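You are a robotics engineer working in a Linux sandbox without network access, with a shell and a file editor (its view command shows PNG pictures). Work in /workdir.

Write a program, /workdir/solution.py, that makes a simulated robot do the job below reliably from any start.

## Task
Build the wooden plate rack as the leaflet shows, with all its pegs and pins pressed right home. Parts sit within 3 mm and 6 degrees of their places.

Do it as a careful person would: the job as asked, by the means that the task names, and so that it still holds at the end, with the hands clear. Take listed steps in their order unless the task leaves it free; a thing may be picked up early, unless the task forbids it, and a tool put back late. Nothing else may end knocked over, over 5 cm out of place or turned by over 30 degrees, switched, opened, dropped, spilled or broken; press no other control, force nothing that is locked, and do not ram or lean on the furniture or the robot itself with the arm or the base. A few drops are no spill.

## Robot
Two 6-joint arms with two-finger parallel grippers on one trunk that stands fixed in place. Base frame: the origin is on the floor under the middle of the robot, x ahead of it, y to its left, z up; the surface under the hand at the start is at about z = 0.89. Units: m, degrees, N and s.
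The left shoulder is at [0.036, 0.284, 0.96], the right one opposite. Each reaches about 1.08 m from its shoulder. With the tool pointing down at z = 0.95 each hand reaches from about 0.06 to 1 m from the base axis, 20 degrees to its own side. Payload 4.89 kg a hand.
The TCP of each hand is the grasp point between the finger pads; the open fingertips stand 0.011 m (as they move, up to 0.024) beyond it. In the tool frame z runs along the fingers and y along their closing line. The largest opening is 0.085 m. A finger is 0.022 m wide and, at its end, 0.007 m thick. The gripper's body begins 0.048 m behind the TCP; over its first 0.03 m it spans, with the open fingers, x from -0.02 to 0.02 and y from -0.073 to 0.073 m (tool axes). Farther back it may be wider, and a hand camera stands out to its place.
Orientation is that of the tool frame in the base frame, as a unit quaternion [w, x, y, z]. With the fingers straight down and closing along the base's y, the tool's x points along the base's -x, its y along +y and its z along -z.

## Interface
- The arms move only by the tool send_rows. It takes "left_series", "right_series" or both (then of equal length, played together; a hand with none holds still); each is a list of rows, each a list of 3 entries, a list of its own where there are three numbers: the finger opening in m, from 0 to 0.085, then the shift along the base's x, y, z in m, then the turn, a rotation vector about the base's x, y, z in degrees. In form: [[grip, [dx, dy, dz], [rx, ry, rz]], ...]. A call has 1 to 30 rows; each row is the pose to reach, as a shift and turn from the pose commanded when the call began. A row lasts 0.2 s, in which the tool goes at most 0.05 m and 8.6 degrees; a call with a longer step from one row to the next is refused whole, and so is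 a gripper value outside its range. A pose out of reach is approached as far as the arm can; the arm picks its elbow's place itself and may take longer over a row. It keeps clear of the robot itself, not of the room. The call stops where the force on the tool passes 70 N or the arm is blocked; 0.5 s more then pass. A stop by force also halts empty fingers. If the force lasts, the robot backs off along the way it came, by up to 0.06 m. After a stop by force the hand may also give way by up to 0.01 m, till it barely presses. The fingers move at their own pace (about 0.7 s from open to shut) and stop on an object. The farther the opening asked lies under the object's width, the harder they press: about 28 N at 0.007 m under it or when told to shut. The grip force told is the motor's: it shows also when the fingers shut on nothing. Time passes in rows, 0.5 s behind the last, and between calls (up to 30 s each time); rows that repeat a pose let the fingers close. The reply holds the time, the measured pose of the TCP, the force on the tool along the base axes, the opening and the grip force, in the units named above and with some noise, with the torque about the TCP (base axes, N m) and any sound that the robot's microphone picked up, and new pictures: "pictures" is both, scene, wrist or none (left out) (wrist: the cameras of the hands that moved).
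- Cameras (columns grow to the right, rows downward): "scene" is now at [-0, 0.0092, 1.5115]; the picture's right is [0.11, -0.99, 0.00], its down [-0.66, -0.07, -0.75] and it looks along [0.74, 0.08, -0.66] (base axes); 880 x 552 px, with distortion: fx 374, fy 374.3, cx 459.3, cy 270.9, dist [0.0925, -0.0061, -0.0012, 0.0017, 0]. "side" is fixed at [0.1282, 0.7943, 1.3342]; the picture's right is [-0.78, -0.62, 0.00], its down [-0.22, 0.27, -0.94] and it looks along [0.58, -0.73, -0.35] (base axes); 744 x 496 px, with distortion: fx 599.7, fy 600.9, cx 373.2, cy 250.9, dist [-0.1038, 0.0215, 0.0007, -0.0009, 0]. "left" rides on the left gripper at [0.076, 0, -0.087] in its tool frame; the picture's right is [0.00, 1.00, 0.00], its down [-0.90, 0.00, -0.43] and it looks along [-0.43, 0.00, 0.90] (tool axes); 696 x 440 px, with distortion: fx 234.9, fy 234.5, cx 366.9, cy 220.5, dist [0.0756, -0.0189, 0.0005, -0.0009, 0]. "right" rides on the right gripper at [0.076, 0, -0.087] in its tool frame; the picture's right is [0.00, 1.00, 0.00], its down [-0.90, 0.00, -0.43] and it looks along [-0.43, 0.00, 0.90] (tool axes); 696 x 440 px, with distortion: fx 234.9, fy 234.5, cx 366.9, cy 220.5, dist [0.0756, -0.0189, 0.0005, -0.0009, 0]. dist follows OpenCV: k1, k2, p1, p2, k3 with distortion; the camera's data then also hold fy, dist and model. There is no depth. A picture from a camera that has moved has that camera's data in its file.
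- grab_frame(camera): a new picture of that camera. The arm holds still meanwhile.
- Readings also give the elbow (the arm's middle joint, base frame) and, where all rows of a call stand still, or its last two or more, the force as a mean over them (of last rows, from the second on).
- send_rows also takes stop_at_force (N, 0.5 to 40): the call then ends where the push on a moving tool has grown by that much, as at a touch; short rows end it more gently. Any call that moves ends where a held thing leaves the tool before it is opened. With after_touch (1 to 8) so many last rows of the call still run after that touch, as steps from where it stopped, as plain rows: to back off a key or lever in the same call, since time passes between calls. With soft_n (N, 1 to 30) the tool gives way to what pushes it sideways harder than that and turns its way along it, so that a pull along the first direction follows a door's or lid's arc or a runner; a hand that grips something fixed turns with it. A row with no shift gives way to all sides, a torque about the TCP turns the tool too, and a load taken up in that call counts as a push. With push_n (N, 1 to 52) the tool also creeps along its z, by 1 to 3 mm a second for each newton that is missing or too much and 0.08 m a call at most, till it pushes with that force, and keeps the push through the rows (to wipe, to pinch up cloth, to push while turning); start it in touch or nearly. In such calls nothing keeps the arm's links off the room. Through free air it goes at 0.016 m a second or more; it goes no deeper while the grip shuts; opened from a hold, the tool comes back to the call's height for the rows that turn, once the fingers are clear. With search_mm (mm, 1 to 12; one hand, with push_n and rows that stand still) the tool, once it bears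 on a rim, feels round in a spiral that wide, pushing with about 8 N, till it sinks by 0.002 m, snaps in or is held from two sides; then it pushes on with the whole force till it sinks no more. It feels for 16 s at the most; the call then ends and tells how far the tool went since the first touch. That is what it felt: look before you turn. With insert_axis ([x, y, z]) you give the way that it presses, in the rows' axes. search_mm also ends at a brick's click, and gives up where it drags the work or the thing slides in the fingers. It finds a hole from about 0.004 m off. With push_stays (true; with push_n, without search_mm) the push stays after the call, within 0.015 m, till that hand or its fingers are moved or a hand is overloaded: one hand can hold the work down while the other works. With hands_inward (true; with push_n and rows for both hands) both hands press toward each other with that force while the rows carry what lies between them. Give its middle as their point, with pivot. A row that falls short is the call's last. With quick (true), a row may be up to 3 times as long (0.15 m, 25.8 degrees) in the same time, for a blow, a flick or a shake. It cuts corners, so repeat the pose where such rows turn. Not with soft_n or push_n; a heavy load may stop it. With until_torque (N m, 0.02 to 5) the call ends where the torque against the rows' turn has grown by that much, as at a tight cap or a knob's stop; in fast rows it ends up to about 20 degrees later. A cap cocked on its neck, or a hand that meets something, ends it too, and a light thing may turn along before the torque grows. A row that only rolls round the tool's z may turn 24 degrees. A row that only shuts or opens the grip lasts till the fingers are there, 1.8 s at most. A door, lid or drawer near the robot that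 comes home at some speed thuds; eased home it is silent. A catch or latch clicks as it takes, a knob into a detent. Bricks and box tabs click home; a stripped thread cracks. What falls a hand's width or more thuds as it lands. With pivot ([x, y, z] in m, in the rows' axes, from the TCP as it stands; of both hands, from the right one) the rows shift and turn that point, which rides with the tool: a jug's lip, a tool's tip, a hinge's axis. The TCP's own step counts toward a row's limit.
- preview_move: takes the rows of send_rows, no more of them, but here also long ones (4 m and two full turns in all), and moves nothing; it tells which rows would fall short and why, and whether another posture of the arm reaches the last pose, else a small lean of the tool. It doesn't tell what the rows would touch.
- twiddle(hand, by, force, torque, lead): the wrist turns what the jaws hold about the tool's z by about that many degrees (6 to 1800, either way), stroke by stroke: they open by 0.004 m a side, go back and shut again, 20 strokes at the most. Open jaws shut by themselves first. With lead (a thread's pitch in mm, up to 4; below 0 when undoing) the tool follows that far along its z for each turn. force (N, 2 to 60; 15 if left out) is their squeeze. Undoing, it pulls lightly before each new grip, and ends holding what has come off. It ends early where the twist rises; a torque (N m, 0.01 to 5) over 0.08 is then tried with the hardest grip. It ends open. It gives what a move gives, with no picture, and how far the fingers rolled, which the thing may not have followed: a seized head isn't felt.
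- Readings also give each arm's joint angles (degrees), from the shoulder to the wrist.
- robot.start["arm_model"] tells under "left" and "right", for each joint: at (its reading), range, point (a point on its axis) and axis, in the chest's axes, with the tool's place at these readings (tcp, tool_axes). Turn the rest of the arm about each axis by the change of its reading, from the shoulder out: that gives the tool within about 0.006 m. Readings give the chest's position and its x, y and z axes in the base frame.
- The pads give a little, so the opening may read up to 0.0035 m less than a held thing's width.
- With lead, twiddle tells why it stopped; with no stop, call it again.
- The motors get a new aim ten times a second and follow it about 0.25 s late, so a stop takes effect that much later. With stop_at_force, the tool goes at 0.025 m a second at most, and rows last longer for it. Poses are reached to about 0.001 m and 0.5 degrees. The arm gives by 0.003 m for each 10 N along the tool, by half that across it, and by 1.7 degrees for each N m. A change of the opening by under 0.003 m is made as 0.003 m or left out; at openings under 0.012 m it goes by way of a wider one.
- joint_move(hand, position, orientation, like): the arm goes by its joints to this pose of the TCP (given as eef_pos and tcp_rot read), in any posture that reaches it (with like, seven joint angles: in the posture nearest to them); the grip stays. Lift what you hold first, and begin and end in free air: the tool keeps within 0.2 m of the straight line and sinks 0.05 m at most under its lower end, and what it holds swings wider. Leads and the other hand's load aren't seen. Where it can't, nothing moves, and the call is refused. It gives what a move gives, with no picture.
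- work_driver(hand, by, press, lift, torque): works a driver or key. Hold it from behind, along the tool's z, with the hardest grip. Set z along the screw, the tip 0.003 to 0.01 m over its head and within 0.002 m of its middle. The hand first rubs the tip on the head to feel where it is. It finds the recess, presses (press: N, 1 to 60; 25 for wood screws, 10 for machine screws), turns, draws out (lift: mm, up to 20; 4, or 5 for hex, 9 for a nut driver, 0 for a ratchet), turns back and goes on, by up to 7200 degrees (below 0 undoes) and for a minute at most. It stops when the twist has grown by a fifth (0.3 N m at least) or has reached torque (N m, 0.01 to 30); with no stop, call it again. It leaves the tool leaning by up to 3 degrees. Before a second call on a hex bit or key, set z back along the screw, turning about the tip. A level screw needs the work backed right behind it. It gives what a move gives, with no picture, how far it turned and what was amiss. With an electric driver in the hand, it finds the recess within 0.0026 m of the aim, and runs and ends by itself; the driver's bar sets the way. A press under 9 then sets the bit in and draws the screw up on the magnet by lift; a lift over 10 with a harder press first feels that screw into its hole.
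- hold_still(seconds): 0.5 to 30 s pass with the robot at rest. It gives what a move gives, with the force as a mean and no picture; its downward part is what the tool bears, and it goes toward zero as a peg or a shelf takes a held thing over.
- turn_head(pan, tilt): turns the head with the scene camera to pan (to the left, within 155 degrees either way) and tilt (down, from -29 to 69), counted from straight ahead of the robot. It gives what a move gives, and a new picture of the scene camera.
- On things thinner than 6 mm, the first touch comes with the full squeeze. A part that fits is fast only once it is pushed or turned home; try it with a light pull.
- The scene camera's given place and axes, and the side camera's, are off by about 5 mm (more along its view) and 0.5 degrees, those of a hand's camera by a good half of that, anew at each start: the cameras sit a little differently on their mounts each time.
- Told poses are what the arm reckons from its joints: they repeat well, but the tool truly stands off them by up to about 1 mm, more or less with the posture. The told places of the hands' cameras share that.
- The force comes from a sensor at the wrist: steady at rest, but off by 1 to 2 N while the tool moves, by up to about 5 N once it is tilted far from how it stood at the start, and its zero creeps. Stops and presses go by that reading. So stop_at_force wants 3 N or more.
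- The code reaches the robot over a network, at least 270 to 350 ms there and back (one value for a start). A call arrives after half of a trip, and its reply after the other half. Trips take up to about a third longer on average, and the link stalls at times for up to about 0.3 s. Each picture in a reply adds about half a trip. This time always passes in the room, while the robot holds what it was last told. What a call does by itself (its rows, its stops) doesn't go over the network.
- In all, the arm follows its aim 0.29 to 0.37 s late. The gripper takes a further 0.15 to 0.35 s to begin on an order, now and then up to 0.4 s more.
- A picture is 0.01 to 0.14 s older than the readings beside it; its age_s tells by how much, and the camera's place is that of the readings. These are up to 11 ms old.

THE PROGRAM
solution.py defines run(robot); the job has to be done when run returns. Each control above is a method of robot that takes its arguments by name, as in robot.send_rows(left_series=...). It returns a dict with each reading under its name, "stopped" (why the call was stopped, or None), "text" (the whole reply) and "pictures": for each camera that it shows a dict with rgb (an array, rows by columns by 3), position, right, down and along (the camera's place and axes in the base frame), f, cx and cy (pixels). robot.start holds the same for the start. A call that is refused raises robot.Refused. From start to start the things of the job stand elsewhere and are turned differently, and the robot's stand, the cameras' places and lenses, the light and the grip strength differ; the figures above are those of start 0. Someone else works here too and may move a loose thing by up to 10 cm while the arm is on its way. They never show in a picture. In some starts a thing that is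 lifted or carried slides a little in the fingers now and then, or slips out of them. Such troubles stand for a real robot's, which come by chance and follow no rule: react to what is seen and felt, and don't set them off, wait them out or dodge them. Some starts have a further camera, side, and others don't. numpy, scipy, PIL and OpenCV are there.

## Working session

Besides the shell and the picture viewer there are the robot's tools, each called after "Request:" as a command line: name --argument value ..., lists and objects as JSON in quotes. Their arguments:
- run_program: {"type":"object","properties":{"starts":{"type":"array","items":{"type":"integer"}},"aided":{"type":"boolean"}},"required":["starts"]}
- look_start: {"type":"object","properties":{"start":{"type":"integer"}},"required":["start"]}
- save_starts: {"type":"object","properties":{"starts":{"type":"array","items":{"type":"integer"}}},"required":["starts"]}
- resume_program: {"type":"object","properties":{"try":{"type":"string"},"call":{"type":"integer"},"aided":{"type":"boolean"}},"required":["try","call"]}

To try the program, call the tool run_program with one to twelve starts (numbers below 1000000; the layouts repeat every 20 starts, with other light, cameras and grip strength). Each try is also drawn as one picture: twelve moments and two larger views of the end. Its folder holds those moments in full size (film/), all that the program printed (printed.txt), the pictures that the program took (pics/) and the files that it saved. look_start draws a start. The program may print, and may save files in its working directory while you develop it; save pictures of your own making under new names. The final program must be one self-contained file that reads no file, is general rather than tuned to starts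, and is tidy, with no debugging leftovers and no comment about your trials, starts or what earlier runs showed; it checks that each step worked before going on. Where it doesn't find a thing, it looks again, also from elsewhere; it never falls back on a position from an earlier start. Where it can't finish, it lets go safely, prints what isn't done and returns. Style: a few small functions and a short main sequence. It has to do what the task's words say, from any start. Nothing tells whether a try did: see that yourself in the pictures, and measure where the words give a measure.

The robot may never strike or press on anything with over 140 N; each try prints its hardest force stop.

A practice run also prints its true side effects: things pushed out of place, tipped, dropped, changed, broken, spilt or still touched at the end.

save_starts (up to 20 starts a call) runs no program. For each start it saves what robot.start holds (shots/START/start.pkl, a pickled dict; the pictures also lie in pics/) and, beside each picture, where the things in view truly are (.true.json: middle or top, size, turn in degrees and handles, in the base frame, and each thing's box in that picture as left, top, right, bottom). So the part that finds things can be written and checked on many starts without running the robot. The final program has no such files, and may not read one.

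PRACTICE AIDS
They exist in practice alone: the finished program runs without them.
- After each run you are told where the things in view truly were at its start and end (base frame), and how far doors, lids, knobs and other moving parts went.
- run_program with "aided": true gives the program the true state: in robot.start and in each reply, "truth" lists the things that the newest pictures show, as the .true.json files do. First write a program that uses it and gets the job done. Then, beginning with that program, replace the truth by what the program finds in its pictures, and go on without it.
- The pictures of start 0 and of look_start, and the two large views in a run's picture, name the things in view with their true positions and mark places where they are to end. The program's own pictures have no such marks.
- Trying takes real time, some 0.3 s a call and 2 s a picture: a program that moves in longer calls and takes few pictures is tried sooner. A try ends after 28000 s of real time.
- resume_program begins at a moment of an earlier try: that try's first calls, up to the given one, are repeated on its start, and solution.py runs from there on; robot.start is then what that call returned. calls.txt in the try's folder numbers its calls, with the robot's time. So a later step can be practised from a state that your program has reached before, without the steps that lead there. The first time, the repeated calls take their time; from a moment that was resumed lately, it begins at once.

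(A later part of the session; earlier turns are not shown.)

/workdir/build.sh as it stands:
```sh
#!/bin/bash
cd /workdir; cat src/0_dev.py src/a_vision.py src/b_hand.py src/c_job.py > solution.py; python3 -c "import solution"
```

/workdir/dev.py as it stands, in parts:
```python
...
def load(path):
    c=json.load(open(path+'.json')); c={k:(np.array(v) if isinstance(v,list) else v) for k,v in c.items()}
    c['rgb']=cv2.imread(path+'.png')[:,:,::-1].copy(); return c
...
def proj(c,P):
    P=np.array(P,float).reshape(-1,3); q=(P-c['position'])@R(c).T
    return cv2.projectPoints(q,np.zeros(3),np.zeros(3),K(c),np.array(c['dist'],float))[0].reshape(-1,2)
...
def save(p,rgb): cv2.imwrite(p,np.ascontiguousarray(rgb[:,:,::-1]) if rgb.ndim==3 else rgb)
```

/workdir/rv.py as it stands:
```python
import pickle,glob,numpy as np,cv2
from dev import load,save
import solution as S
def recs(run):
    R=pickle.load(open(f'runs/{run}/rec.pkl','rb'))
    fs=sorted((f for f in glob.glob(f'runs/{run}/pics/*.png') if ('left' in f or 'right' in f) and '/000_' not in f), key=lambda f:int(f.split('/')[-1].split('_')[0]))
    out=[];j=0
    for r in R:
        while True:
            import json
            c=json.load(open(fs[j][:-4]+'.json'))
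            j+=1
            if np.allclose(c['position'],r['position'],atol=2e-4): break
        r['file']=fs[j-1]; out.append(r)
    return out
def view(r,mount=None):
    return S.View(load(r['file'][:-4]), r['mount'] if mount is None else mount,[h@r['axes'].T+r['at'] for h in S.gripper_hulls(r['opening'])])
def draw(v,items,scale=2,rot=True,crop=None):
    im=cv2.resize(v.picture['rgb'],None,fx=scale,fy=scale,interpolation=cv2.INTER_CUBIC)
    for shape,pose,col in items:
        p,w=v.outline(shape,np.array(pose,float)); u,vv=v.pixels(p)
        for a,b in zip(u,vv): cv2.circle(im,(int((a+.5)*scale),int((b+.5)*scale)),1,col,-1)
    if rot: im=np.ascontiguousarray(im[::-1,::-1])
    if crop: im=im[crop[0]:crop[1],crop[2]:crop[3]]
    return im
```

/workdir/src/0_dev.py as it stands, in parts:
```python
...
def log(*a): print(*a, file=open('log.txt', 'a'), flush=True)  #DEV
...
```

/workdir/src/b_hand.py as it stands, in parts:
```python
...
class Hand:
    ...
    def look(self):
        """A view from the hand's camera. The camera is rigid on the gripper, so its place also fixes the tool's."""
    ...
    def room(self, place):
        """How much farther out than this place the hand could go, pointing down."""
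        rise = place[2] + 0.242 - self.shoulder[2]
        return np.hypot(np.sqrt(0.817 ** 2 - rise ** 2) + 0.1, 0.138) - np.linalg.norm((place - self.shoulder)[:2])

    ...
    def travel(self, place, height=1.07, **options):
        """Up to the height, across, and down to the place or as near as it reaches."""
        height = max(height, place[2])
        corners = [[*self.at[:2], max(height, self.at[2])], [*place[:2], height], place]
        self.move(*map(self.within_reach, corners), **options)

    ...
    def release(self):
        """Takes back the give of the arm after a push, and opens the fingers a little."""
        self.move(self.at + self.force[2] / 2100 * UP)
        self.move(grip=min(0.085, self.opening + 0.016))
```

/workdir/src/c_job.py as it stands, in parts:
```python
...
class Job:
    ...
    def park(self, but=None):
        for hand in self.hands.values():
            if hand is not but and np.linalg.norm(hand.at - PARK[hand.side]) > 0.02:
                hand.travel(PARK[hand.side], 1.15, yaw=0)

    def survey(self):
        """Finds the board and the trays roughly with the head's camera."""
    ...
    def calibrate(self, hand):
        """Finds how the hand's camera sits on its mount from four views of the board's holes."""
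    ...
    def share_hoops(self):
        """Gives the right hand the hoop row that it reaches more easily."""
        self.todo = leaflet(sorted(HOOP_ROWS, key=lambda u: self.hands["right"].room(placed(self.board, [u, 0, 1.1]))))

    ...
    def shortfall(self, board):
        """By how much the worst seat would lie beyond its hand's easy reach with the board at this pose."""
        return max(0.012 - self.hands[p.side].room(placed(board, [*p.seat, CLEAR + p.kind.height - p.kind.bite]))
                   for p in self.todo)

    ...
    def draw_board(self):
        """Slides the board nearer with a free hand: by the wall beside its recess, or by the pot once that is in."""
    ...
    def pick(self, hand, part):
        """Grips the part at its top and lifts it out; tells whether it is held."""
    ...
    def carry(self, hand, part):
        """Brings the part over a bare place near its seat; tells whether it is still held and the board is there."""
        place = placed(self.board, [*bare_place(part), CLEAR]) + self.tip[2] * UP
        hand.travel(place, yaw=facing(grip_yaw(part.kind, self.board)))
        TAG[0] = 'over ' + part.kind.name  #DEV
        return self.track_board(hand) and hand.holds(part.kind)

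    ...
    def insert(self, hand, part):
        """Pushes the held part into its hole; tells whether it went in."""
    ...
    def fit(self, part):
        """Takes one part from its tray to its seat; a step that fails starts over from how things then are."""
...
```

View /workdir/start0/pics/000_scene.png

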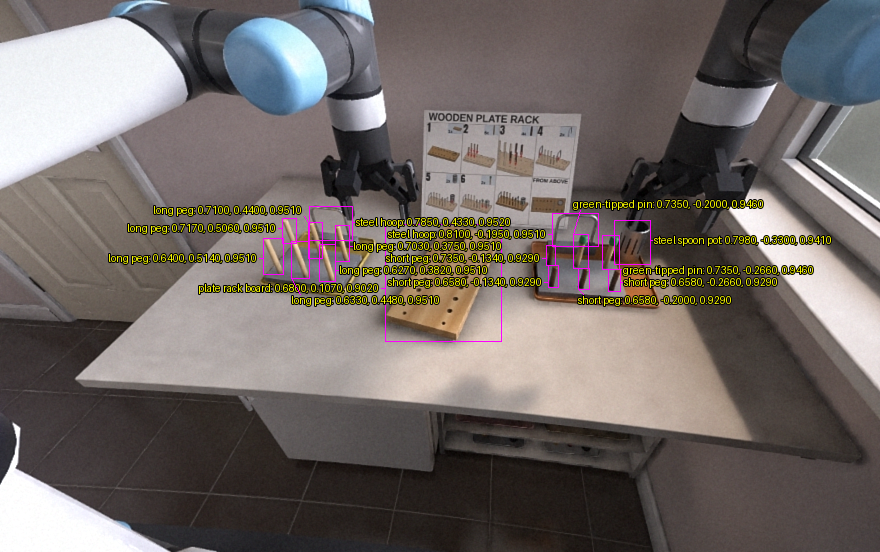

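```bash
cd /workdir && cat dev.py; ls runs/013_start51 runs/014_start1; tail -20 runs/013_start51/log.txt; cat runs/013_start51/printed.txt | tail; python3 - <<'E'
import pickle
d=pickle.load(open('runs/014_start1/drops.pkl','rb'))
for t in d[-1]['truth']: print(t)
E
```

```text
import json,pickle,numpy as np,cv2
def load(path):
    c=json.load(open(path+'.json')); c={k:(np.array(v) if isinstance(v,list) else v) for k,v in c.items()}
    c['rgb']=cv2.imread(path+'.png')[:,:,::-1].copy(); return c
def K(c): return np.array([[c['f'],0,c['cx']],[0,c.get('fy',c['f']),c['cy']],[0,0,1]])
def R(c): return np.array([c['right'],c['down'],c['along']])
def rays(c,uv):
    p=cv2.undistortPoints(np.array(uv,float).reshape(-1,1,2),K(c),np.array(c['dist'],float)).reshape(-1,2)
    d=np.c_[p,np.ones(len(p))]@R(c); return d/np.linalg.norm(d,axis=1)[:,None]
def proj(c,P):
    P=np.array(P,float).reshape(-1,3); q=(P-c['position'])@R(c).T
    return cv2.projectPoints(q,np.zeros(3),np.zeros(3),K(c),np.array(c['dist'],float))[0].reshape(-1,2)
def onz(c,uv,z):
    d=rays(c,uv); return c['position']+d*((z-c['position'][2])/d[:,2])[:,None]
def tri(obs):
    A=np.zeros((3,3));b=np.zeros(3)
    for c,uv in obs:
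        d=rays(c,[uv])[0];M=np.eye(3)-np.outer(d,d);A+=M;b+=M@c['position']
    return np.linalg.solve(A,b)
def ortho(c,x0,x1,y0,y1,z,res=0.0005):
    xs=np.arange(x1,x0,-res);ys=np.arange(y1,y0,-res)
    X,Y=np.meshgrid(xs,ys,indexing='ij')
    uv=proj(c,np.c_[X.ravel(),Y.ravel(),np.full(X.size,z)]).reshape(*X.shape,2).astype(np.float32)
    return cv2.remap(c['rgb'],uv[...,0],uv[...,1],cv2.INTER_CUBIC)
def save(p,rgb): cv2.imwrite(p,np.ascontiguousarray(rgb[:,:,::-1]) if rgb.ndim==3 else rgb)
runs/013_start51:
calls.txt
film
film.png
log.txt
pics
printed.txt
rec.pkl
solution.py

runs/014_start1:
calls.txt
drops.pkl
film
film.png
log.txt
pics
printed.txt
rec.pkl
solution.py
  tip [0.1, -0.1, 87.6] 0.13 0.13 far [0.0, 0.0] hole [-0.3, 0.1] 0.34
  in 1.4 xy [0.4, 0.3] [-0.3, 1.3, 1.7] True
  SEARCH 12.0 xy [1.2, 1.8] [-1.1, 0.3, 1.7]
   note right  ['heard: snap'] [540.5, 205.3, 986.5] 0.0177 800.9
  pushed 16.1 [-0.9, -0.2, 10.0]
  press 0.3 -0.4 [-1.6, -0.5, 31.6]
green-tipped pin tray [-0.2, 0.3] 0.0 0.55 part [0, 0] 0.43 slack [-0.8, -0.6, 0.0]
   note right stopped in row 14 (right hand): the held thing left the tool; the commanded pose is now the measured one ['heard: thud'] [545.0, 88.0, 1120.9] 0.0 831.8
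  board [1.1, 1.9] 0.38 0.16 0.30 
  RETRY
green-tipped pin tray [-0.2, -0.2] -0.1 0.52 part [0, 0] 0.04 slack [-0.7, -0.8, 0.0]
survey [0.4  0.52 0.51]
green-tipped pin tray [-12.1, 0.6] 0.5 0.54 part [0, 0] 0.06 slack [-0.9, -0.7, 0.0]
survey [0.4  0.52 0.51]
green-tipped pin tray [-12.1, 0.7] 0.6 0.53 part [0, 0] 0.06 slack [-0.7, -0.7, 0.0]
survey [0.4  0.51 0.51]
green-tipped pin tray [-12.1, 0.6] 0.6 0.52 part [0, 0] 0.06 slack [-1.0, -1.0, 0.0]
survey [0.4  0.51 0.51]
green-tipped pin tray [-12.1, 0.5] 0.5 0.53 part [0, 0] 0.06 slack [-1.0, -0.9, 0.0]
survey [0.4  0.51 0.51]
Stopped, as a green-tipped pin is not to be found. Not fitted: green-tipped pin.
{'name': 'plate rack board', 'centre': [0.505, 0.096, 0.902], 'size': [0.36, 0.16, 0.025], 'yaw': -16.0, 'tilt': 0, 'foot_top_z': [0.89, 0.915]}
{'name': 'steel hoop', 'centre': [0.654, 0.388, 0.911], 'size': [0.008, 0.1, 0.115], 'yaw': 144.0, 'tilt': 103, 'foot_top_z': [0.886, 0.936]}
{'name': 'steel hoop', 'centre': [0.349, 0.141, 0.957], 'size': [0.008, 0.1, 0.115], 'yaw': -16.0, 'tilt': 0, 'foot_top_z': [0.899, 1.014]}
{'name': 'steel spoon pot', 'centre': [0.646, -0.325, 0.941], 'size': [0.056, 0.056, 0.095], 'yaw': -90.0, 'tilt': 0, 'foot_top_z': [0.894, 0.989]}
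{'name': 'long peg', 'centre': [0.372, 0.087, 0.956], 'size': [0.012, 0.012, 0.115], 'yaw': -107.0, 'tilt': 0, 'foot_top_z': [0.899, 1.014]}
{'name': 'long peg', 'centre': [0.406, 0.256, 0.909], 'size': [0.012, 0.012, 0.115], 'yaw': 0.0, 'tilt': 76, 'foot_top_z': [0.887, 0.931]}
{'name': 'long peg', 'centre': [0.408, 0.077, 0.956], 'size': [0.012, 0.012, 0.115], 'yaw': -106.0, 'tilt': 0, 'foot_top_z': [0.899, 1.014]}
{'name': 'long peg', 'centre': [0.534, 0.408, 0.914], 'size': [0.012, 0.012, 0.115], 'yaw': -25.0, 'tilt': 90, 'foot_top_z': [0.907, 0.921]}
{'name': 'long peg', 'centre': [0.445, 0.066, 0.956], 'size': [0.012, 0.012, 0.115], 'yaw': -106.0, 'tilt': 0, 'foot_top_z': [0.899, 1.014]}
{'name': 'long peg', 'centre': [0.47, 0.153, 0.956], 'size': [0.012, 0.012, 0.115], 'yaw': -106.0, 'tilt': 0, 'foot_top_z': [0.899, 1.014]}
{'name': 'short peg', 'centre': [0.481, 0.055, 0.934], 'size': [0.012, 0.012, 0.07], 'yaw': -106.0, 'tilt': 0, 'foot_top_z': [0.899, 0.969]}
{'name': 'short peg', 'centre': [0.512, -0.203, 0.929], 'size': [0.012, 0.012, 0.07], 'yaw': -100.0, 'tilt': 10, 'foot_top_z': [0.893, 0.965]}
{'name': 'short peg', 'centre': [0.508, -0.266, 0.929], 'size': [0.012, 0.012, 0.07], 'yaw': -101.0, 'tilt': 0, 'foot_top_z': [0.894, 0.964]}
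{'name': 'short peg', 'centre': [0.543, 0.131, 0.934], 'size': [0.012, 0.012, 0.07], 'yaw': -107.0, 'tilt': 0, 'foot_top_z': [0.899, 0.969]}
{'name': 'green-tipped pin', 'centre': [0.589, 0.017, 0.951], 'size': [0.018, 0.018, 0.104], 'yaw': -106.0, 'tilt': 0, 'foot_top_z': [0.899, 1.003]}
{'name': 'green-tipped pin', 'centre': [0.597, -0.029, 0.915], 'size': [0.018, 0.018, 0.104], 'yaw': 175.0, 'tilt': 67, 'foot_top_z': [0.885, 0.945]}
```

```bash
cd /workdir && ls runs/013_start51/pics | tail -20; python3 - <<'E'
import cv2,glob
fs=sorted(glob.glob('runs/013_start51/pics/*scene.png'))
im=cv2.imread(fs[-1]); print(fs[-1])
cv2.imwrite('v/a.png',cv2.resize(im[130:400,200:720],None,fx=2.5,fy=2.5,interpolation=cv2.INTER_CUBIC))
E
grep -n "" runs/013_start51/calls.txt | sed -n '425,450p' | cut -c1-200
```

```text
476_right.json
476_right.png
478_scene.json
478_scene.png
480_right.json
480_right.png
482_scene.json
482_scene.png
484_right.json
484_right.png
486_scene.json
486_scene.png
488_right.json
488_right.png
490_scene.json
490_scene.png
492_right.json
492_right.png
494_scene.json
494_scene.png
runs/013_start51/pics/494_scene.png
425:425 834.0 s grab_frame
426:426 839.7 s send_rows
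427:427 840.0 s grab_frame
428:428 844.4 s send_rows
429:429 845.8 s turn_head
430:430 856.4 s send_rows
431:431 856.6 s grab_frame
432:432 861.1 s send_rows
433:433 862.4 s turn_head
434:434 872.9 s send_rows
435:435 873.2 s grab_frame
436:436 877.6 s send_rows
437:437 878.9 s turn_head
438:438 889.7 s send_rows
439:439 889.9 s grab_frame
440:440 894.4 s send_rows
441:441 895.7 s turn_head
442:442 907.2 s send_rows
443:443 907.5 s grab_frame
444:444 911.9 s send_rows
445:445 913.2 s turn_head
446:446 922.4 s send_rows
447:447 924.1 s send_rows
448:448 925.5 s send_rows
449:449 927.2 s send_rows
```

View /workdir/v/a.png

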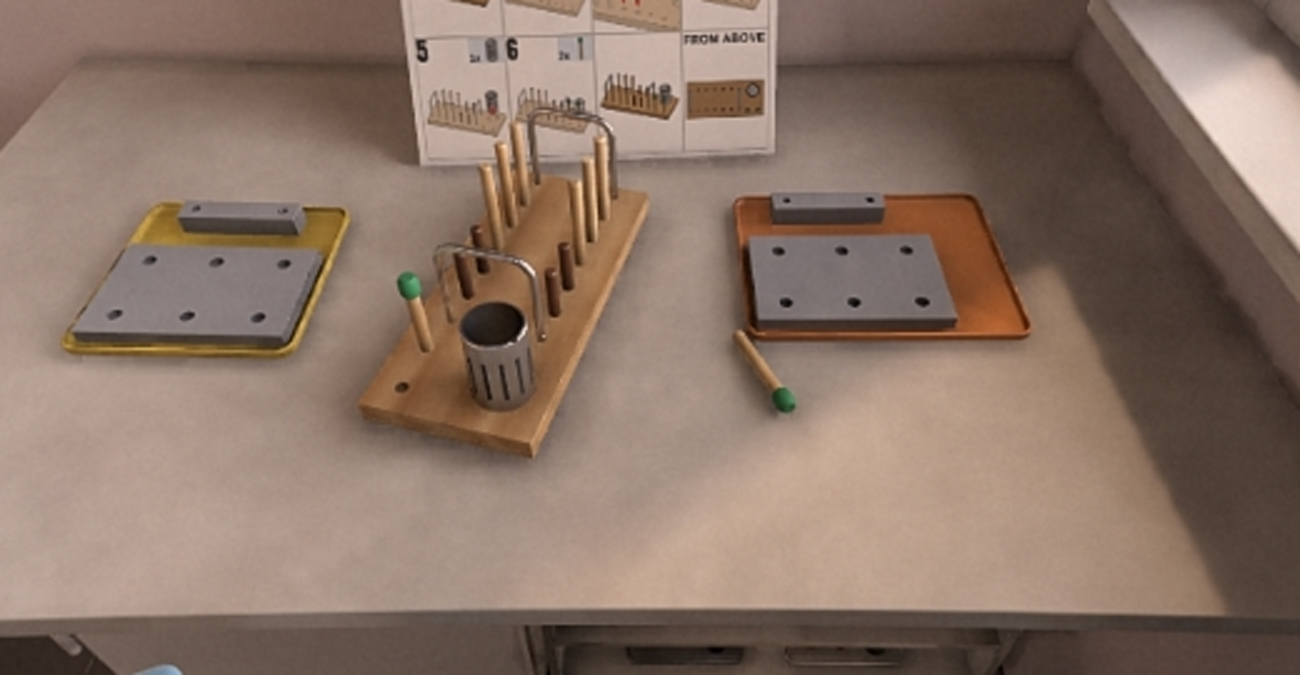

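```bash
cd /workdir && grep -n -A8 "spoon pot" runs/013_start54/log.txt | head -40; python3 - <<'E'
import pickle,numpy as np
s=pickle.load(open('shots/0/start.pkl','rb'))
print(s['arm_model'])
E
python3 - <<'E'
import sys; sys.path.insert(0,'/workdir')
import os; os.chdir('/workdir')
from rv import *
R=recs('013_start54')
ims=[]
for r in R:
    if 'pick spoon' in r['tag']:
        print(r['file'],r['at'],r['t']); ims.append(cv2.imread(r['file'])[::-1,::-1])
cv2.imwrite('v/a.png',np.vstack([np.hstack(ims[:2]),np.hstack((ims+ims)[2:4])]))
E
```

```text
113:spoon pot tray [1.1, 1.9] 0.2 0.39 part [0, 0] 0.46 slack [-1.9, 0.4, 0.0]
114-  RETRY
115:spoon pot tray [3.7, 29.3] -0.1 0.38 part [0, 0] 0.46 slack [-1.8, 0.0, 0.0]
116:spoon pot tray [-1.5, 2.2] 0.0 0.40 part [0, 0] 0.51 slack [-1.8, 0.2, 0.0]
117-  board [-0.2, 0.6] 0.15 0.11 0.27 
118-  tip [-1.0, -0.6, 74.9] 0.17 0.17 far [0.0, 0.0] hole [-0.9, -0.6] 0.40
119-  touch True -0.0 [0.3, -0.4, 2.0]
120-  tip [-1.0, -0.6, 74.9] 0.17 0.17 far [0.0, 0.0] hole [-0.0, -0.1] 0.40
121-  in 16.0 xy [-0.3, 0.1] [0.8, 0.1, 1.1] True
122-  pushed 16.0 [0.8, 0.1, 1.1]
123-  press 0.9 0.9 [0.3, 0.6, 1.5]
124-green-tipped pin tray [-0.3, -0.3] -0.1 0.52 part [0, 0] 0.36 slack [-1.9, 0.6, 0.0]
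{'left': {'at': [9.81, 0.25, 0.0, 85.9, 86.03, 89.97, 9.8], 'range': [[-170.0, 170.0], [-95.0, 112.0], [0.0, 0.0], [2.0, 164.0], [-66.0, 273.0], [-170.0, 170.0], [-175.0, 175.0]], 'point': [[0.06, 0.42, 0.0], [0.0365, 0.284, 0.0], [0.0365, 0.284, 0.0], [0.0606, 0.4128, 0.425], [0.446, 0.3462, 0.4513], [0.4244, 0.221, 0.4513], [0.5227, 0.204, 0.3511]], 'axis': [[0.0, 0.0, -1.0], [0.1703, 0.9854, 0.0], [0.0, 0.0, 0.0], [0.1703, 0.9854, 0.0], [-0.1703, -0.9854, 0.0], [0.9854, -0.1703, -0.0021], [0.0022, 0.0002, 1.0]], 'slides': [False, False, False, False, False, False, False], 'tcp': [0.5224, 0.204, 0.209], 'tool_axes': [[-1.0, 0.0002, 0.0022], [0.0002, 1.0, -0.0002], [-0.0022, -0.0002, -1.0]]}, 'right': {'at': [5.28, -4.13, 0.0, 86.95, 82.83, 90.0, 5.2], 'range': [[-170.0, 170.0], [-95.0, 112.0], [0.0, 0.0], [2.0, 164.0], [-66.0, 273.0], [-170.0, 170.0], [-175.0, 175.0]], 'point': [[0.06, -0.42, 0.0], [0.0473, -0.2826, 0.0], [0.0473, -0.2826, 0.0], [0.0288, -0.4159, 0.4239], [0.4161, -0.3801, 0.4729], [0.4044, -0.2536, 0.4729], [0.504, -0.2444, 0.373]], 'axis': [[0.0, 0.0, 1.0], [-0.0921, 0.9958, 0.0], [0.0, 0.0, 0.0], [-0.0921, 0.9958, 0.0], [0.0921, -0.9958, 0.0], [-0.9958, -0.0921, -0.0003], [0.0003, 0.0, -1.0]], 'slides': [False, False, False, False, False, False, False], 'tcp': [0.5041, -0.2444, 0.2309], 'tool_axes': [[-1.0, -0.0014, -0.0003], [-0.0014, 1.0, 0.0], [0.0003, 0.0, -1.0]]}}
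runs/013_start54/pics/409_right.png [ 0.64577631 -0.43012593  1.0805    ] 723.6
runs/013_start54/pics/415_right.png [ 0.64729968 -0.429092    1.0803    ] 733.5
runs/013_start54/pics/417_right.png [ 0.6503995 -0.3996     1.0799   ] 736.2
```

View /workdir/v/a.png

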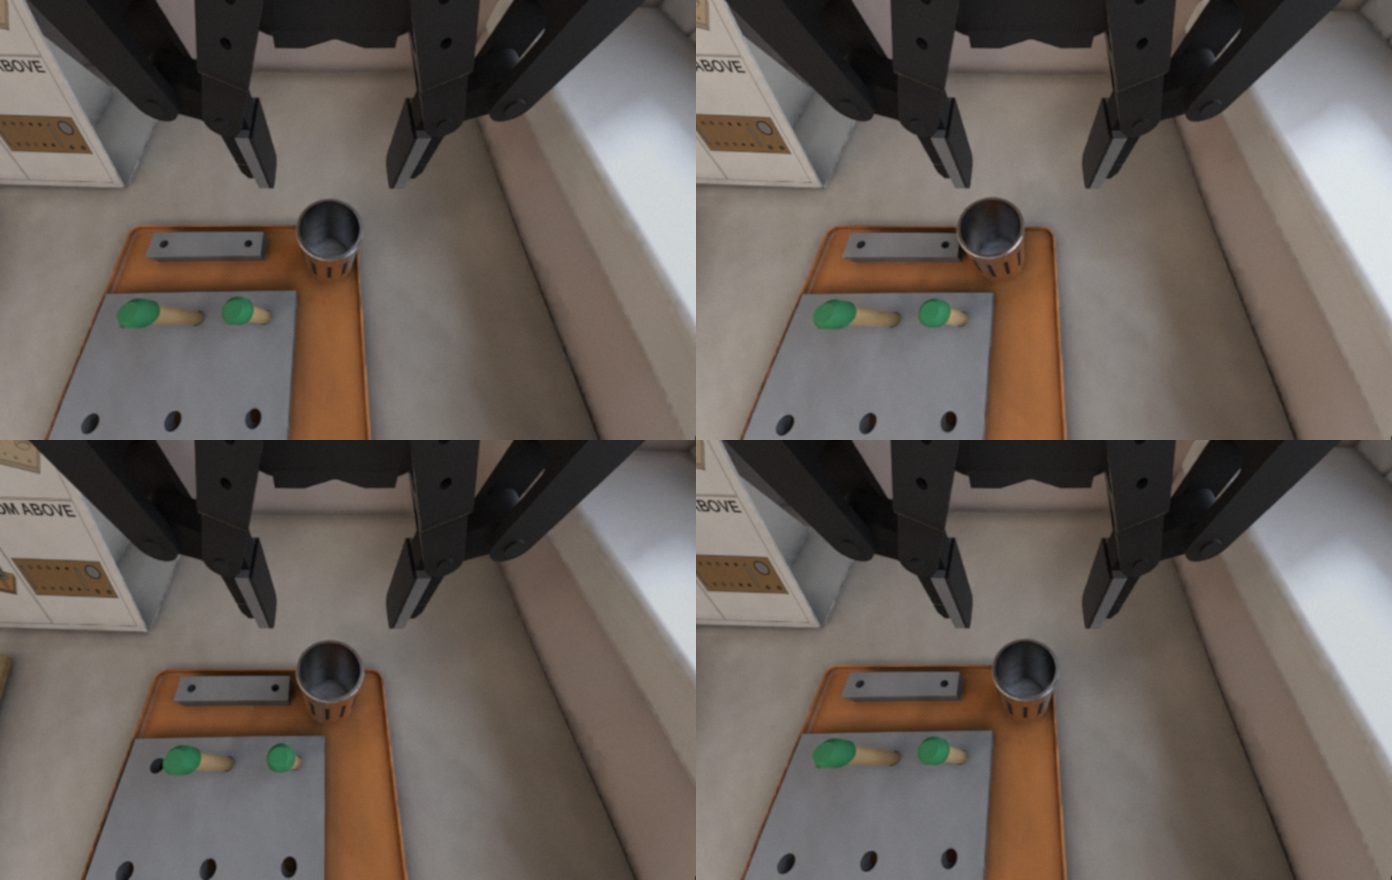

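```bash
cd /workdir && awk '$2>715 && $2<740' runs/013_start54/calls.txt; cat > solution.py <<'E'
def run(robot):
    r=robot.grab_frame(camera='right')
    print(r['right_eef_pos'], [t for t in r['truth'] if 'pot' in t['name']])
E
```

```text
358 715.1 s send_rows
359 717.6 s send_rows
360 719.6 s send_rows
361 723.6 s send_rows
362 724.0 s grab_frame
363 726.2 s send_rows
364 728.4 s send_rows
365 729.9 s send_rows
366 731.3 s send_rows
367 733.5 s send_rows
368 733.8 s grab_frame
369 736.2 s send_rows
370 736.5 s grab_frame
371 738.7 s send_rows
```

Request:
resume_program --try "013_start54" --call 363 --aided true

```text
start 54: the program crashed; ended at 727 s after 1 calls; force stops 0; side effects: none; picture: runs/015_start54/film.png
truly, at the start (base frame, m): plate rack board middle [0.513, 0.007, 0.902], turned -165.0 degrees; steel hoop middle [0.652, 0.351, 0.952], turned 5.0 degrees; steel hoop middle [0.66, -0.295, 0.951], turned 0.0 degrees; steel spoon pot middle [0.648, -0.43, 0.941], turned -90.0 degrees; long peg middle [0.495, 0.403, 0.951], turned -85.0 degrees; long peg middle [0.501, 0.337, 0.951], turned -85.0 degrees; long peg middle [0.507, 0.272, 0.951], turned -85.0 degrees; long peg middle [0.572, 0.41, 0.951], turned -85.0 degrees; long peg middle [0.578, 0.344, 0.951], turned -85.0 degrees; long peg middle [0.584, 0.279, 0.951], turned -85.0 degrees; short peg middle [0.508, -0.234, 0.929], turned -90.0 degrees; short peg middle [0.508, -0.3, 0.929], turned -90.0 degrees; short peg middle [0.508, -0.366, 0.929], turned -90.0 degrees; short peg middle [0.585, -0.234, 0.929], turned -90.0 degrees; green-tipped pin middle [0.585, -0.3, 0.946], turned -90.0 degrees; green-tipped pin middle [0.585, -0.366, 0.946], turned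 -90.0 degrees
truly, at the end (base frame, m): plate rack board middle [0.512, 0.007, 0.902], turned -165.0 degrees; steel hoop middle [0.668, 0.05, 0.957], turned -165.0 degrees; steel hoop middle [0.451, -0.009, 0.957], turned -165.0 degrees; steel spoon pot middle [0.653, -0.4, 0.941], turned -91.0 degrees; long peg middle [0.621, 0.084, 0.956], turned -74.0 degrees; long peg middle [0.645, -0.003, 0.956], turned -74.0 degrees; long peg middle [0.584, 0.074, 0.956], turned -74.0 degrees; long peg middle [0.608, -0.013, 0.956], turned -74.0 degrees; long peg middle [0.548, 0.064, 0.956], turned -74.0 degrees; long peg middle [0.572, -0.023, 0.956], turned -74.0 degrees; short peg middle [0.511, 0.054, 0.934], turned -75.0 degrees; short peg middle [0.535, -0.033, 0.934], turned -74.0 degrees; short peg middle [0.474, 0.043, 0.934], turned -74.0 degrees; short peg middle [0.498, -0.043, 0.934], turned -74.0 degrees; green-tipped pin middle [0.585, -0.3, 0.946], turned -90.0 degrees; green-tipped pin middle [0.585, -0.366, 0.946], turned -90.0 degrees
Traceback (most recent call last):
  File "solution.py", line 3, in run
    print(r['right_eef_pos'], [t for t in r['truth'] if 'pot' in t['name']])
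          ~^^^^^^^^^^^^^^^^^
KeyError: 'right_eef_pos'
```

```bash
cd /workdir && cp -r src old/src_v6 2>/dev/null; cat > src/x_drop.py <<'E'


class Dropper:
    def __init__(self, robot): self.r, self.at, self.start = robot, None, robot.start
    def __getattr__(self, k): return getattr(self.r, k)
    def send_rows(self, **kw):
        for k in ('left_series', 'right_series'):
            if self.at is not None and k in kw and len(kw[k]) > 8:
                for row in kw[k][int(self.at * len(kw[k])):]: row[0] = self.wide
                self.at = None
        return self.r.send_rows(**kw)


def run(robot):
    robot = Dropper(robot)
    rng = np.random.default_rng(int(abs(robot.start['left_eef_pos'][0]) * 1e4))
    job = Job(robot)
    job.survey(); job.calibrate(job.hands["right"]); job.calibrate(job.hands["left"]); job.share_hoops()
    drops = []
    plan = set(rng.choice(6, 2, replace=False)) | set(6 + rng.choice(4, 2, replace=False)) | {10, 11, 12, 13, 14}
    for i in range(15):
        part = job.todo[0]; hand = job.hands[part.side]
        try:
            if i not in plan:
                job.fit(part); continue
            while job.shortfall(job.board) > 0.004: job.draw_board()
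            job.park()
            b = robot.turn_head(pan=0, tilt=47)
            job.pick(hand, part)
            share = robot.at = rng.uniform(0.25, 0.7); robot.wide = min(0.085, part.kind.width + 0.03)
            job.carry(hand, part)
        except Trouble as t:
            log('TROUBLE', t); hand.release(); job.todo.pop(0); continue
        job.park()
        r = robot.turn_head(pan=0, tilt=47)
        new = [t for t in r['truth'] if part.kind.name in t['name']]
        new = max(new, key=lambda t: min(np.linalg.norm(np.subtract(t['centre'], o['centre'])) for o in b['truth'] if o['name'] == t['name']), default=None)
        views = []
        if new and new['centre'][2] > 0.88:
            place = np.array([*new['centre'][:2], 1.08])
            h = max(job.hands.values(), key=lambda h: h.room(place))
            for yaw in (-1.3, 0, 1.3):
                h.travel(place, yaw=yaw, grip=0.085); v = h.look(); views.append((v.picture, h.mount, v.hidden))
        drops.append(dict(i=i, name=part.kind.name, share=share, before=b['pictures']['scene'], scene=r['pictures']['scene'], truth=new, all=r['truth'], views=views, board=job.board, trays=dict(job.trays), todo=[tuple(p[1:]) + (p.kind.name,) for p in job.todo], fitted=[tuple(p[1:]) + (p.kind.name,) for p in job.fitted]))
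        _pk.dump(drops, open('drops.pkl', 'wb'))
        job.todo.pop(0)
    job.park()
    p = robot.preview_move(right_series=[[0.05, [0, 0, 0], [0, 0, 90]], [0.05, [0, 0, 0], [0, 0, 179]], [0.05, [0.8, 0, 0], [0, 0, 179]]])
    log({k: v for k, v in p.items() if k != 'pictures'})
    p = robot.preview_move(right_series=[[0.05, [0, 0, 0], [0, 0, 90]]])
    log({k: v for k, v in p.items() if k != 'pictures'})
E
./build.sh; cat src/x_drop.py >> solution.py
```

```text
(no output)
```

Request:
run_program --starts '[2,4,5,6,7,10]' --aided true

```text
start 2: the program ran to its end; ended at 877 s after 372 calls; force stops 0; side effects: pr hoop1 was dropped, not set down; pr hoop0 was dropped, not set down; pr cup was dropped, not set down; picture: runs/016_start2/film.png
truly, at the start (base frame, m): plate rack board middle [0.609, -0.042, 0.902], turned -166.0 degrees; steel hoop middle [0.74, 0.26, 0.952], turned -14.0 degrees; steel hoop middle [0.76, -0.345, 0.951], turned 0.0 degrees; steel spoon pot middle [0.748, -0.48, 0.941], turned -90.0 degrees; long peg middle [0.608, 0.36, 0.951], turned -104.0 degrees; long peg middle [0.593, 0.296, 0.951], turned -104.0 degrees; long peg middle [0.577, 0.232, 0.951], turned -104.0 degrees; long peg middle [0.683, 0.342, 0.951], turned -104.0 degrees; long peg middle [0.667, 0.278, 0.951], turned -104.0 degrees; long peg middle [0.652, 0.214, 0.951], turned -104.0 degrees; short peg middle [0.608, -0.284, 0.929], turned -90.0 degrees; short peg middle [0.608, -0.35, 0.929], turned -90.0 degrees; short peg middle [0.608, -0.416, 0.929], turned -90.0 degrees; short peg middle [0.685, -0.284, 0.929], turned -90.0 degrees; green-tipped pin middle [0.685, -0.35, 0.946], turned -90.0 degrees; green-tipped pin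 middle [0.685, -0.416, 0.946], turned -90.0 degrees
truly, at the end (base frame, m): plate rack board middle [0.581, -0.017, 0.902], turned -172.0 degrees; steel hoop middle [0.709, 0.144, 0.909], turned 43.0 degrees; steel hoop middle [0.697, -0.124, 0.907], turned -83.0 degrees; steel spoon pot middle [0.626, -0.147, 0.918], turned -17.0 degrees; long peg middle [0.635, 0.179, 0.911], turned -12.0 degrees; long peg middle [0.711, -0.044, 0.956], turned -81.0 degrees; long peg middle [0.738, 0.103, 0.896], turned 58.0 degrees; long peg middle [0.674, -0.05, 0.956], turned -82.0 degrees; long peg middle [0.624, 0.034, 0.956], turned -82.0 degrees; long peg middle [0.657, 0.206, 0.951], turned -106.0 degrees; short peg middle [0.784, -0.212, 0.896], turned -30.0 degrees; short peg middle [0.598, -0.06, 0.934], turned -82.0 degrees; short peg middle [0.548, 0.024, 0.934], turned -82.0 degrees; short peg middle [0.463, -0.3, 0.896], turned 59.0 degrees; green-tipped pin middle [0.508, -0.137, 0.912], turned 83.0 degrees; green-tipped pin middle [0.633, -0.305, 0.916], turned -133.0 degrees

start 4: the program ran to its end; ended at 799 s after 375 calls; force stops 0; side effects: none; picture: runs/016_start4/film.png
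truly, at the start (base frame, m): plate rack board middle [0.54, 0.097, 0.902], turned -14.0 degrees; steel hoop middle [0.683, 0.373, 0.952], turned -5.0 degrees; steel hoop middle [0.71, -0.245, 0.951], turned 0.0 degrees; steel spoon pot middle [0.698, -0.38, 0.941], turned -90.0 degrees; long peg middle [0.537, 0.451, 0.951], turned -95.0 degrees; long peg middle [0.531, 0.385, 0.951], turned -95.0 degrees; long peg middle [0.526, 0.319, 0.951], turned -95.0 degrees; long peg middle [0.613, 0.444, 0.951], turned -95.0 degrees; long peg middle [0.608, 0.379, 0.951], turned -95.0 degrees; long peg middle [0.603, 0.313, 0.951], turned -95.0 degrees; short peg middle [0.558, -0.184, 0.929], turned -90.0 degrees; short peg middle [0.558, -0.25, 0.929], turned -90.0 degrees; short peg middle [0.558, -0.316, 0.929], turned -90.0 degrees; short peg middle [0.635, -0.184, 0.929], turned -90.0 degrees; green-tipped pin middle [0.635, -0.25, 0.946], turned -90.0 degrees; green-tipped pin middle [0.635, -0.316, 0.946], turned -90.0 degrees
truly, at the end (base frame, m): plate rack board middle [0.54, 0.097, 0.902], turned -14.0 degrees; steel hoop middle [0.585, 0.348, 0.912], turned -176.0 degrees; steel hoop middle [0.414, -0.055, 0.894], turned 73.0 degrees; steel spoon pot middle [0.61, -0.219, 0.936], turned -87.0 degrees; long peg middle [0.434, 0.196, 0.921], turned -14.0 degrees; long peg middle [0.46, 0.18, 0.928], turned -117.0 degrees; long peg middle [0.61, 0.236, 0.896], turned 91.0 degrees; long peg middle [0.466, 0.161, 0.956], turned -104.0 degrees; long peg middle [0.482, 0.065, 0.956], turned -104.0 degrees; long peg middle [0.538, 0.175, 0.921], turned -33.0 degrees; short peg middle [0.518, -0.032, 0.896], turned -15.0 degrees; short peg middle [0.54,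 0.144, 0.934], turned -104.0 degrees; short peg middle [0.54, 0.022, 0.921], turned -163.0 degrees; short peg middle [0.577, 0.135, 0.934], turned -104.0 degrees; green-tipped pin middle [0.657, -0.04, 0.912], turned -133.0 degrees; green-tipped pin middle [0.693, -0.363, 0.902], turned 157.0 degrees

start 5: the program ran to its end; ended at 793 s after 357 calls; force stops 0; side effects: pr hoop1 was dropped, not set down; pr cup was dropped, not set down; pr hoop0 was dropped, not set down; picture: runs/016_start5/film.png
truly, at the start (base frame, m): plate rack board middle [0.495, 0.027, 0.902], turned 2.0 degrees; steel hoop middle [0.637, 0.348, 0.952], turned 2.0 degrees; steel hoop middle [0.66, -0.295, 0.951], turned 0.0 degrees; steel spoon pot middle [0.648, -0.43, 0.941], turned -90.0 degrees; long peg middle [0.483, 0.408, 0.951], turned -88.0 degrees; long peg middle [0.485, 0.342, 0.951], turned -88.0 degrees; long peg middle [0.488, 0.276, 0.951], turned -88.0 degrees; long peg middle [0.559, 0.411, 0.951], turned -88.0 degrees; long peg middle [0.562, 0.345, 0.951], turned -88.0 degrees; long peg middle [0.565, 0.279, 0.951], turned -88.0 degrees; short peg middle [0.508, -0.234, 0.929], turned -90.0 degrees; short peg middle [0.508, -0.3, 0.929], turned -90.0 degrees; short peg middle [0.508, -0.366, 0.929], turned -90.0 degrees; short peg middle [0.585, -0.234, 0.929], turned -90.0 degrees; green-tipped pin middle [0.585, -0.3, 0.946], turned -90.0 degrees; green-tipped pin middle [0.585, -0.366, 0.946], turned -90.0 degrees
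truly, at the end (base frame, m): plate rack board middle [0.495, 0.027, 0.902], turned 2.0 degrees; steel hoop middle [0.637, 0.136, 0.91], turned -106.0 degrees; steel hoop middle [0.473, -0.168, 0.904], turned -62.0 degrees; steel spoon pot middle [0.615, -0.119, 0.918], turned 110.0 degrees; long peg middle [0.372, -0.023, 0.956], turned -88.0 degrees; long peg middle [0.355, 0.223, 0.896], turned -68.0 degrees; long peg middle [0.41, -0.022, 0.956], turned -87.0 degrees; long peg middle [0.406, 0.068, 0.956], turned -88.0 degrees; long peg middle [0.448, -0.02, 0.956], turned -88.0 degrees; long peg middle [0.484, 0.194, 0.896], turned 135.0 degrees; short peg middle [0.464, 0.003, 0.921], turned -144.0 degrees; short peg middle [0.482, 0.071, 0.934], turned -87.0 degrees; short peg middle [0.567, -0.143, 0.896], turned 40.0 degrees; short peg middle [0.521, 0.073, 0.934], turned -88.0 degrees; green-tipped pin middle [0.606, 0.021, 0.921], turned 172.0 degrees; green-tipped pin middle [0.625, -0.228, 0.912], turned 158.0 degrees

start 6: the program ran to its end; ended at 826 s after 365 calls; force stops 0; side effects: none; picture: runs/016_start6/film.png
truly, at the start (base frame, m): plate rack board middle [0.615, 0.158, 0.902], turned 8.0 degrees; steel hoop middle [0.698, 0.394, 0.952], turned 0.0 degrees; steel hoop middle [0.71, -0.245, 0.951], turned 0.0 degrees; steel spoon pot middle [0.698, -0.38, 0.941], turned -90.0 degrees; long peg middle [0.547, 0.461, 0.951], turned -90.0 degrees; long peg middle [0.546, 0.395, 0.951], turned -90.0 degrees; long peg middle [0.546, 0.329, 0.951], turned -90.0 degrees; long peg middle [0.624, 0.46, 0.951], turned -90.0 degrees; long peg middle [0.623, 0.394, 0.951], turned -90.0 degrees; long peg middle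 [0.623, 0.328, 0.951], turned -90.0 degrees; short peg middle [0.558, -0.184, 0.929], turned -90.0 degrees; short peg middle [0.558, -0.25, 0.929], turned -90.0 degrees; short peg middle [0.558, -0.316, 0.929], turned -90.0 degrees; short peg middle [0.635, -0.184, 0.929], turned -90.0 degrees; green-tipped pin middle [0.635, -0.25, 0.946], turned -90.0 degrees; green-tipped pin middle [0.635, -0.316, 0.946], turned -90.0 degrees
truly, at the end (base frame, m): plate rack board middle [0.522, 0.093, 0.902], turned 8.0 degrees; steel hoop middle [0.663, 0.199, 0.912], turned -116.0 degrees; steel hoop middle [0.656, -0.044, 0.894], turned -77.0 degrees; steel spoon pot middle [0.681, -0.381, 0.926], turned -90.0 degrees; long peg middle [0.404, 0.031, 0.956], turned -70.0 degrees; long peg middle [0.392, 0.12, 0.956], turned -82.0 degrees; long peg middle [0.452, 0.126, 0.921], turned -18.0 degrees; long peg middle [0.429, 0.126, 0.956], turned -82.0 degrees; long peg middle [0.48, 0.094, 0.921], turned -35.0 degrees; long peg middle [0.467, 0.131, 0.956], turned -82.0 degrees; short peg middle [0.535, -0.04, 0.896], turned 9.0 degrees; short peg middle [0.551, -0.174, 0.943], turned -91.0 degrees; short peg middle [0.555, 0.052, 0.934], turned -93.0 degrees; short peg middle [0.542, 0.142, 0.934], turned -95.0 degrees; green-tipped pin middle [0.636, -0.055, 0.902], turned 175.0 degrees; green-tipped pin middle [0.756, -0.106, 0.898], turned -69.0 degrees

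start 7: the program ran to its end; ended at 758 s after 353 calls; force stops 0; side effects: none; picture: runs/016_start7/film.png
truly, at the start (base frame, m): plate rack board middle [0.505, 0.09, 0.902], turned -9.0 degrees; steel hoop middle [0.644, 0.352, 0.952], turned -3.0 degrees; steel hoop middle [0.66, -0.245, 0.951], turned 0.0 degrees; steel spoon pot middle [0.648, -0.38, 0.941], turned -90.0 degrees; long peg middle [0.496, 0.425, 0.951], turned -93.0 degrees; long peg middle [0.492, 0.359, 0.951], turned -93.0 degrees; long peg middle [0.489, 0.293, 0.951], turned -93.0 degrees; long peg middle [0.573, 0.421, 0.951], turned -93.0 degrees; long peg middle [0.569, 0.355, 0.951], turned -93.0 degrees; long peg middle [0.566, 0.289, 0.951], turned -93.0 degrees; short peg middle [0.508, -0.184, 0.929], turned -90.0 degrees; short peg middle [0.508, -0.25, 0.929], turned -90.0 degrees; short peg middle [0.508, -0.316, 0.929], turned -90.0 degrees; short peg middle [0.585, -0.184, 0.929], turned -90.0 degrees; green-tipped pin middle [0.585, -0.25, 0.946], turned -90.0 degrees; green-tipped pin middle [0.585, -0.316, 0.946], turned -90.0 degrees
truly, at the end (base frame, m): plate rack board middle [0.505, 0.09, 0.902], turned -9.0 degrees; steel hoop middle [0.483, -0.07, 0.9], turned -22.0 degrees; steel hoop middle [0.307, -0.119, 0.894], turned 134.0 degrees; steel spoon pot middle [0.616, -0.379, 0.925], turned -39.0 degrees; long peg middle [0.277, 0.249, 0.896], turned 160.0 degrees; long peg middle [0.389, 0.154, 0.956], turned -99.0 degrees; long peg middle [0.412, 0.059, 0.956], turned -99.0 degrees; long peg middle [0.505, 0.253, 0.911], turned 47.0 degrees; long peg middle [0.45, 0.053, 0.956], turned -99.0 degrees; long peg middle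 [0.464, 0.142, 0.956], turned -99.0 degrees; short peg middle [0.485, -0.084, 0.896], turned -163.0 degrees; short peg middle [0.501, 0.136, 0.934], turned -99.0 degrees; short peg middle [0.468, -0.031, 0.896], turned -128.0 degrees; short peg middle [0.539, 0.13, 0.934], turned -99.0 degrees; green-tipped pin middle [0.601, -0.146, 0.912], turned 52.0 degrees; green-tipped pin middle [0.629, 0.012, 0.922], turned -173.0 degrees

start 10: the program ran to its end; ended at 803 s after 360 calls; force stops 0; side effects: pr short2 on the floor; pr cup was dropped, not set down; pr hoop1 was dropped, not set down; pr hoop0 was dropped, not set down; picture: runs/016_start10/film.png
truly, at the start (base frame, m): plate rack board middle [0.596, -0.004, 0.902], turned 157.0 degrees; steel hoop middle [0.737, 0.277, 0.952], turned -8.0 degrees; steel hoop middle [0.76, -0.345, 0.951], turned 0.0 degrees; steel spoon pot middle [0.748, -0.48, 0.941], turned -90.0 degrees; long peg middle [0.595, 0.363, 0.951], turned -98.0 degrees; long peg middle [0.586, 0.298, 0.951], turned -98.0 degrees; long peg middle [0.577, 0.233, 0.951], turned -98.0 degrees; long peg middle [0.671, 0.353, 0.951], turned -98.0 degrees; long peg middle [0.662, 0.287, 0.951], turned -98.0 degrees; long peg middle [0.653, 0.222, 0.951], turned -98.0 degrees; short peg middle [0.608, -0.284, 0.929], turned -90.0 degrees; short peg middle [0.608, -0.35, 0.929], turned -90.0 degrees; short peg middle [0.608, -0.416, 0.929], turned -90.0 degrees; short peg middle [0.685, -0.284, 0.929], turned -90.0 degrees; green-tipped pin middle [0.685, -0.35, 0.946], turned -90.0 degrees; green-tipped pin middle [0.685, -0.416, 0.946], turned -90.0 degrees
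truly, at the end (base frame, m): plate rack board middle [0.553, 0.014, 0.902], turned 156.0 degrees; steel hoop middle [0.667, 0.091, 0.912], turned 42.0 degrees; steel hoop middle [0.599, -0.045, 0.919], turned 121.0 degrees; steel spoon pot middle [0.65, -0.293, 0.955], turned -98.0 degrees; long peg middle [0.685, 0.004, 0.956], turned -143.0 degrees; long peg middle [0.614, 0.156, 0.906], turned -47.0 degrees; long peg middle [0.65, 0.019, 0.956], turned -114.0 degrees; long peg middle [0.612, -0.063, 0.956], turned -127.0 degrees; long peg middle [0.633, 0.091, 0.913], turned 156.0 degrees; long peg middle [0.579, -0.047, 0.956], turned -114.0 degrees; short peg middle [0.581, 0.05, 0.934], turned -134.0 degrees; short peg middle [0.544, -0.031, 0.934], turned -114.0 degrees; short peg middle [0.377, -0.53, 0.006], turned 26.0 degrees; short peg middle [0.635, -0.176, 0.896], turned 177.0 degrees; green-tipped pin middle [0.606, -0.2, 0.898], turned -118.0 degrees; green-tipped pin middle [0.511, -0.213, 0.898], turned 54.0 degrees
```

```bash
cd /workdir && ./build.sh; tail -2 runs/016_start2/log.txt | cut -c1-900; grep -h TROUBLE runs/016*/log.txt; cat > dr.py <<'E'
import pickle,glob
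def drops(pat='016'):
    out=[]
    for f in sorted(glob.glob(f'runs/{pat}*/drops.pkl')):
        for d in pickle.load(open(f,'rb')): d['run']=f[5:-10]; out.append(d)
    return out
E
python3 - <<'E'
from dr import *; from dev import *
import numpy as np,cv2
D=drops(); print(len(D))
ims=[]
for d in D:
    if d['name']=='spoon pot':
        print(d['run'],d['truth'])
        row=[]
        for p,m,h in d['views']:
            u,v=proj({**p,'dist':p['dist']},[d['truth']['centre']])[0].astype(int)
            im=np.pad(p['rgb'],((100,100),(100,100),(0,0)))[v+35:v+165,u+35:u+165]
            row.append(cv2.resize(im,None,fx=1.8,fy=1.8,interpolation=cv2.INTER_CUBIC)[::-1,::-1])
        ims.append(np.vstack(row))
save('v/a.png',np.hstack(ims))
E
```

```text
{'stopped': None, 'text': 'right hand would fall short: row 2, 3 (row 2: joint 6 at its end (1 is at the shoulder); short by 0.002 m and 27.0 degrees; no clear posture reaches the last pose from here)', 'right hand would fall short': 'row 2, 3 (row 2: joint 6 at its end (1 is at the shoulder); short by 0.002 m and 27.0 degrees; no clear posture reaches the last pose from here)', 'truth': [{'name': 'plate rack board', 'centre': [0.581, -0.017, 0.902], 'size': [0.36, 0.16, 0.025], 'yaw': -172.0, 'tilt': 0, 'foot_top_z': [0.89, 0.915]}, {'name': 'steel hoop', 'centre': [0.709, 0.144, 0.909], 'size': [0.008, 0.1, 0.115], 'yaw': 43.0, 'tilt': 106, 'foot_top_z': [0.889, 0.929]}, {'name': 'steel hoop', 'centre': [0.697, -0.124, 0.907], 'size': [0.008, 0.1, 0.115], 'yaw': -83.0, 'tilt': 90, 'foot_top_z': [0.889, 0.925]}, {'name': 'steel spoon pot', 'centre': [0.626, -0.147, 0.918], 'size': [0.05
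{'stopped': None, 'text': 'every row is in reach', 'every row is in reach': '', 'truth': [{'name': 'plate rack board', 'centre': [0.581, -0.017, 0.902], 'size': [0.36, 0.16, 0.025], 'yaw': -172.0, 'tilt': 0, 'foot_top_z': [0.89, 0.915]}, {'name': 'steel hoop', 'centre': [0.709, 0.144, 0.909], 'size': [0.008, 0.1, 0.115], 'yaw': 43.0, 'tilt': 106, 'foot_top_z': [0.889, 0.929]}, {'name': 'steel hoop', 'centre': [0.697, -0.124, 0.907], 'size': [0.008, 0.1, 0.115], 'yaw': -83.0, 'tilt': 90, 'foot_top_z': [0.889, 0.925]}, {'name': 'steel spoon pot', 'centre': [0.626, -0.147, 0.918], 'size': [0.056, 0.056, 0.095], 'yaw': -17.0, 'tilt': 90, 'foot_top_z': [0.886, 0.949]}, {'name': 'long peg', 'centre': [0.635, 0.179, 0.911], 'size': [0.012, 0.012, 0.115], 'yaw': -12.0, 'tilt': 106, 'foot_top_z': [0.887, 0.936]}, {'name': 'long peg', 'centre': [0.711, -0.044, 0.956], 'size': [0.012, 0.012, 0.115]
TROUBLE a long peg is not to be found
TROUBLE a long peg does not stand in its hole
TROUBLE a long peg does not stand in its hole
54
016_start10 {'name': 'steel spoon pot', 'centre': [0.65, -0.293, 0.955], 'size': [0.056, 0.056, 0.095], 'yaw': -98.0, 'tilt': 0, 'foot_top_z': [0.908, 1.003]}
016_start2 {'name': 'steel spoon pot', 'centre': [0.626, -0.147, 0.918], 'size': [0.056, 0.056, 0.095], 'yaw': -17.0, 'tilt': 90, 'foot_top_z': [0.886, 0.949]}
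016_start4 {'name': 'steel spoon pot', 'centre': [0.61, -0.215, 0.936], 'size': [0.056, 0.056, 0.095], 'yaw': -89.0, 'tilt': 90, 'foot_top_z': [0.904, 0.968]}
016_start5 {'name': 'steel spoon pot', 'centre': [0.607, -0.122, 0.918], 'size': [0.056, 0.056, 0.095], 'yaw': -160.0, 'tilt': 90, 'foot_top_z': [0.883, 0.953]}
016_start6 {'name': 'steel spoon pot', 'centre': [0.681, -0.381, 0.926], 'size': [0.056, 0.056, 0.095], 'yaw': -90.0, 'tilt': 85, 'foot_top_z': [0.893, 0.958]}
016_start7 {'name': 'steel spoon pot', 'centre': [0.616, -0.379, 0.925], 'size': [0.056, 0.056, 0.095], 'yaw': -39.0, 'tilt': 85, 'foot_top_z': [0.883, 0.967]}
```

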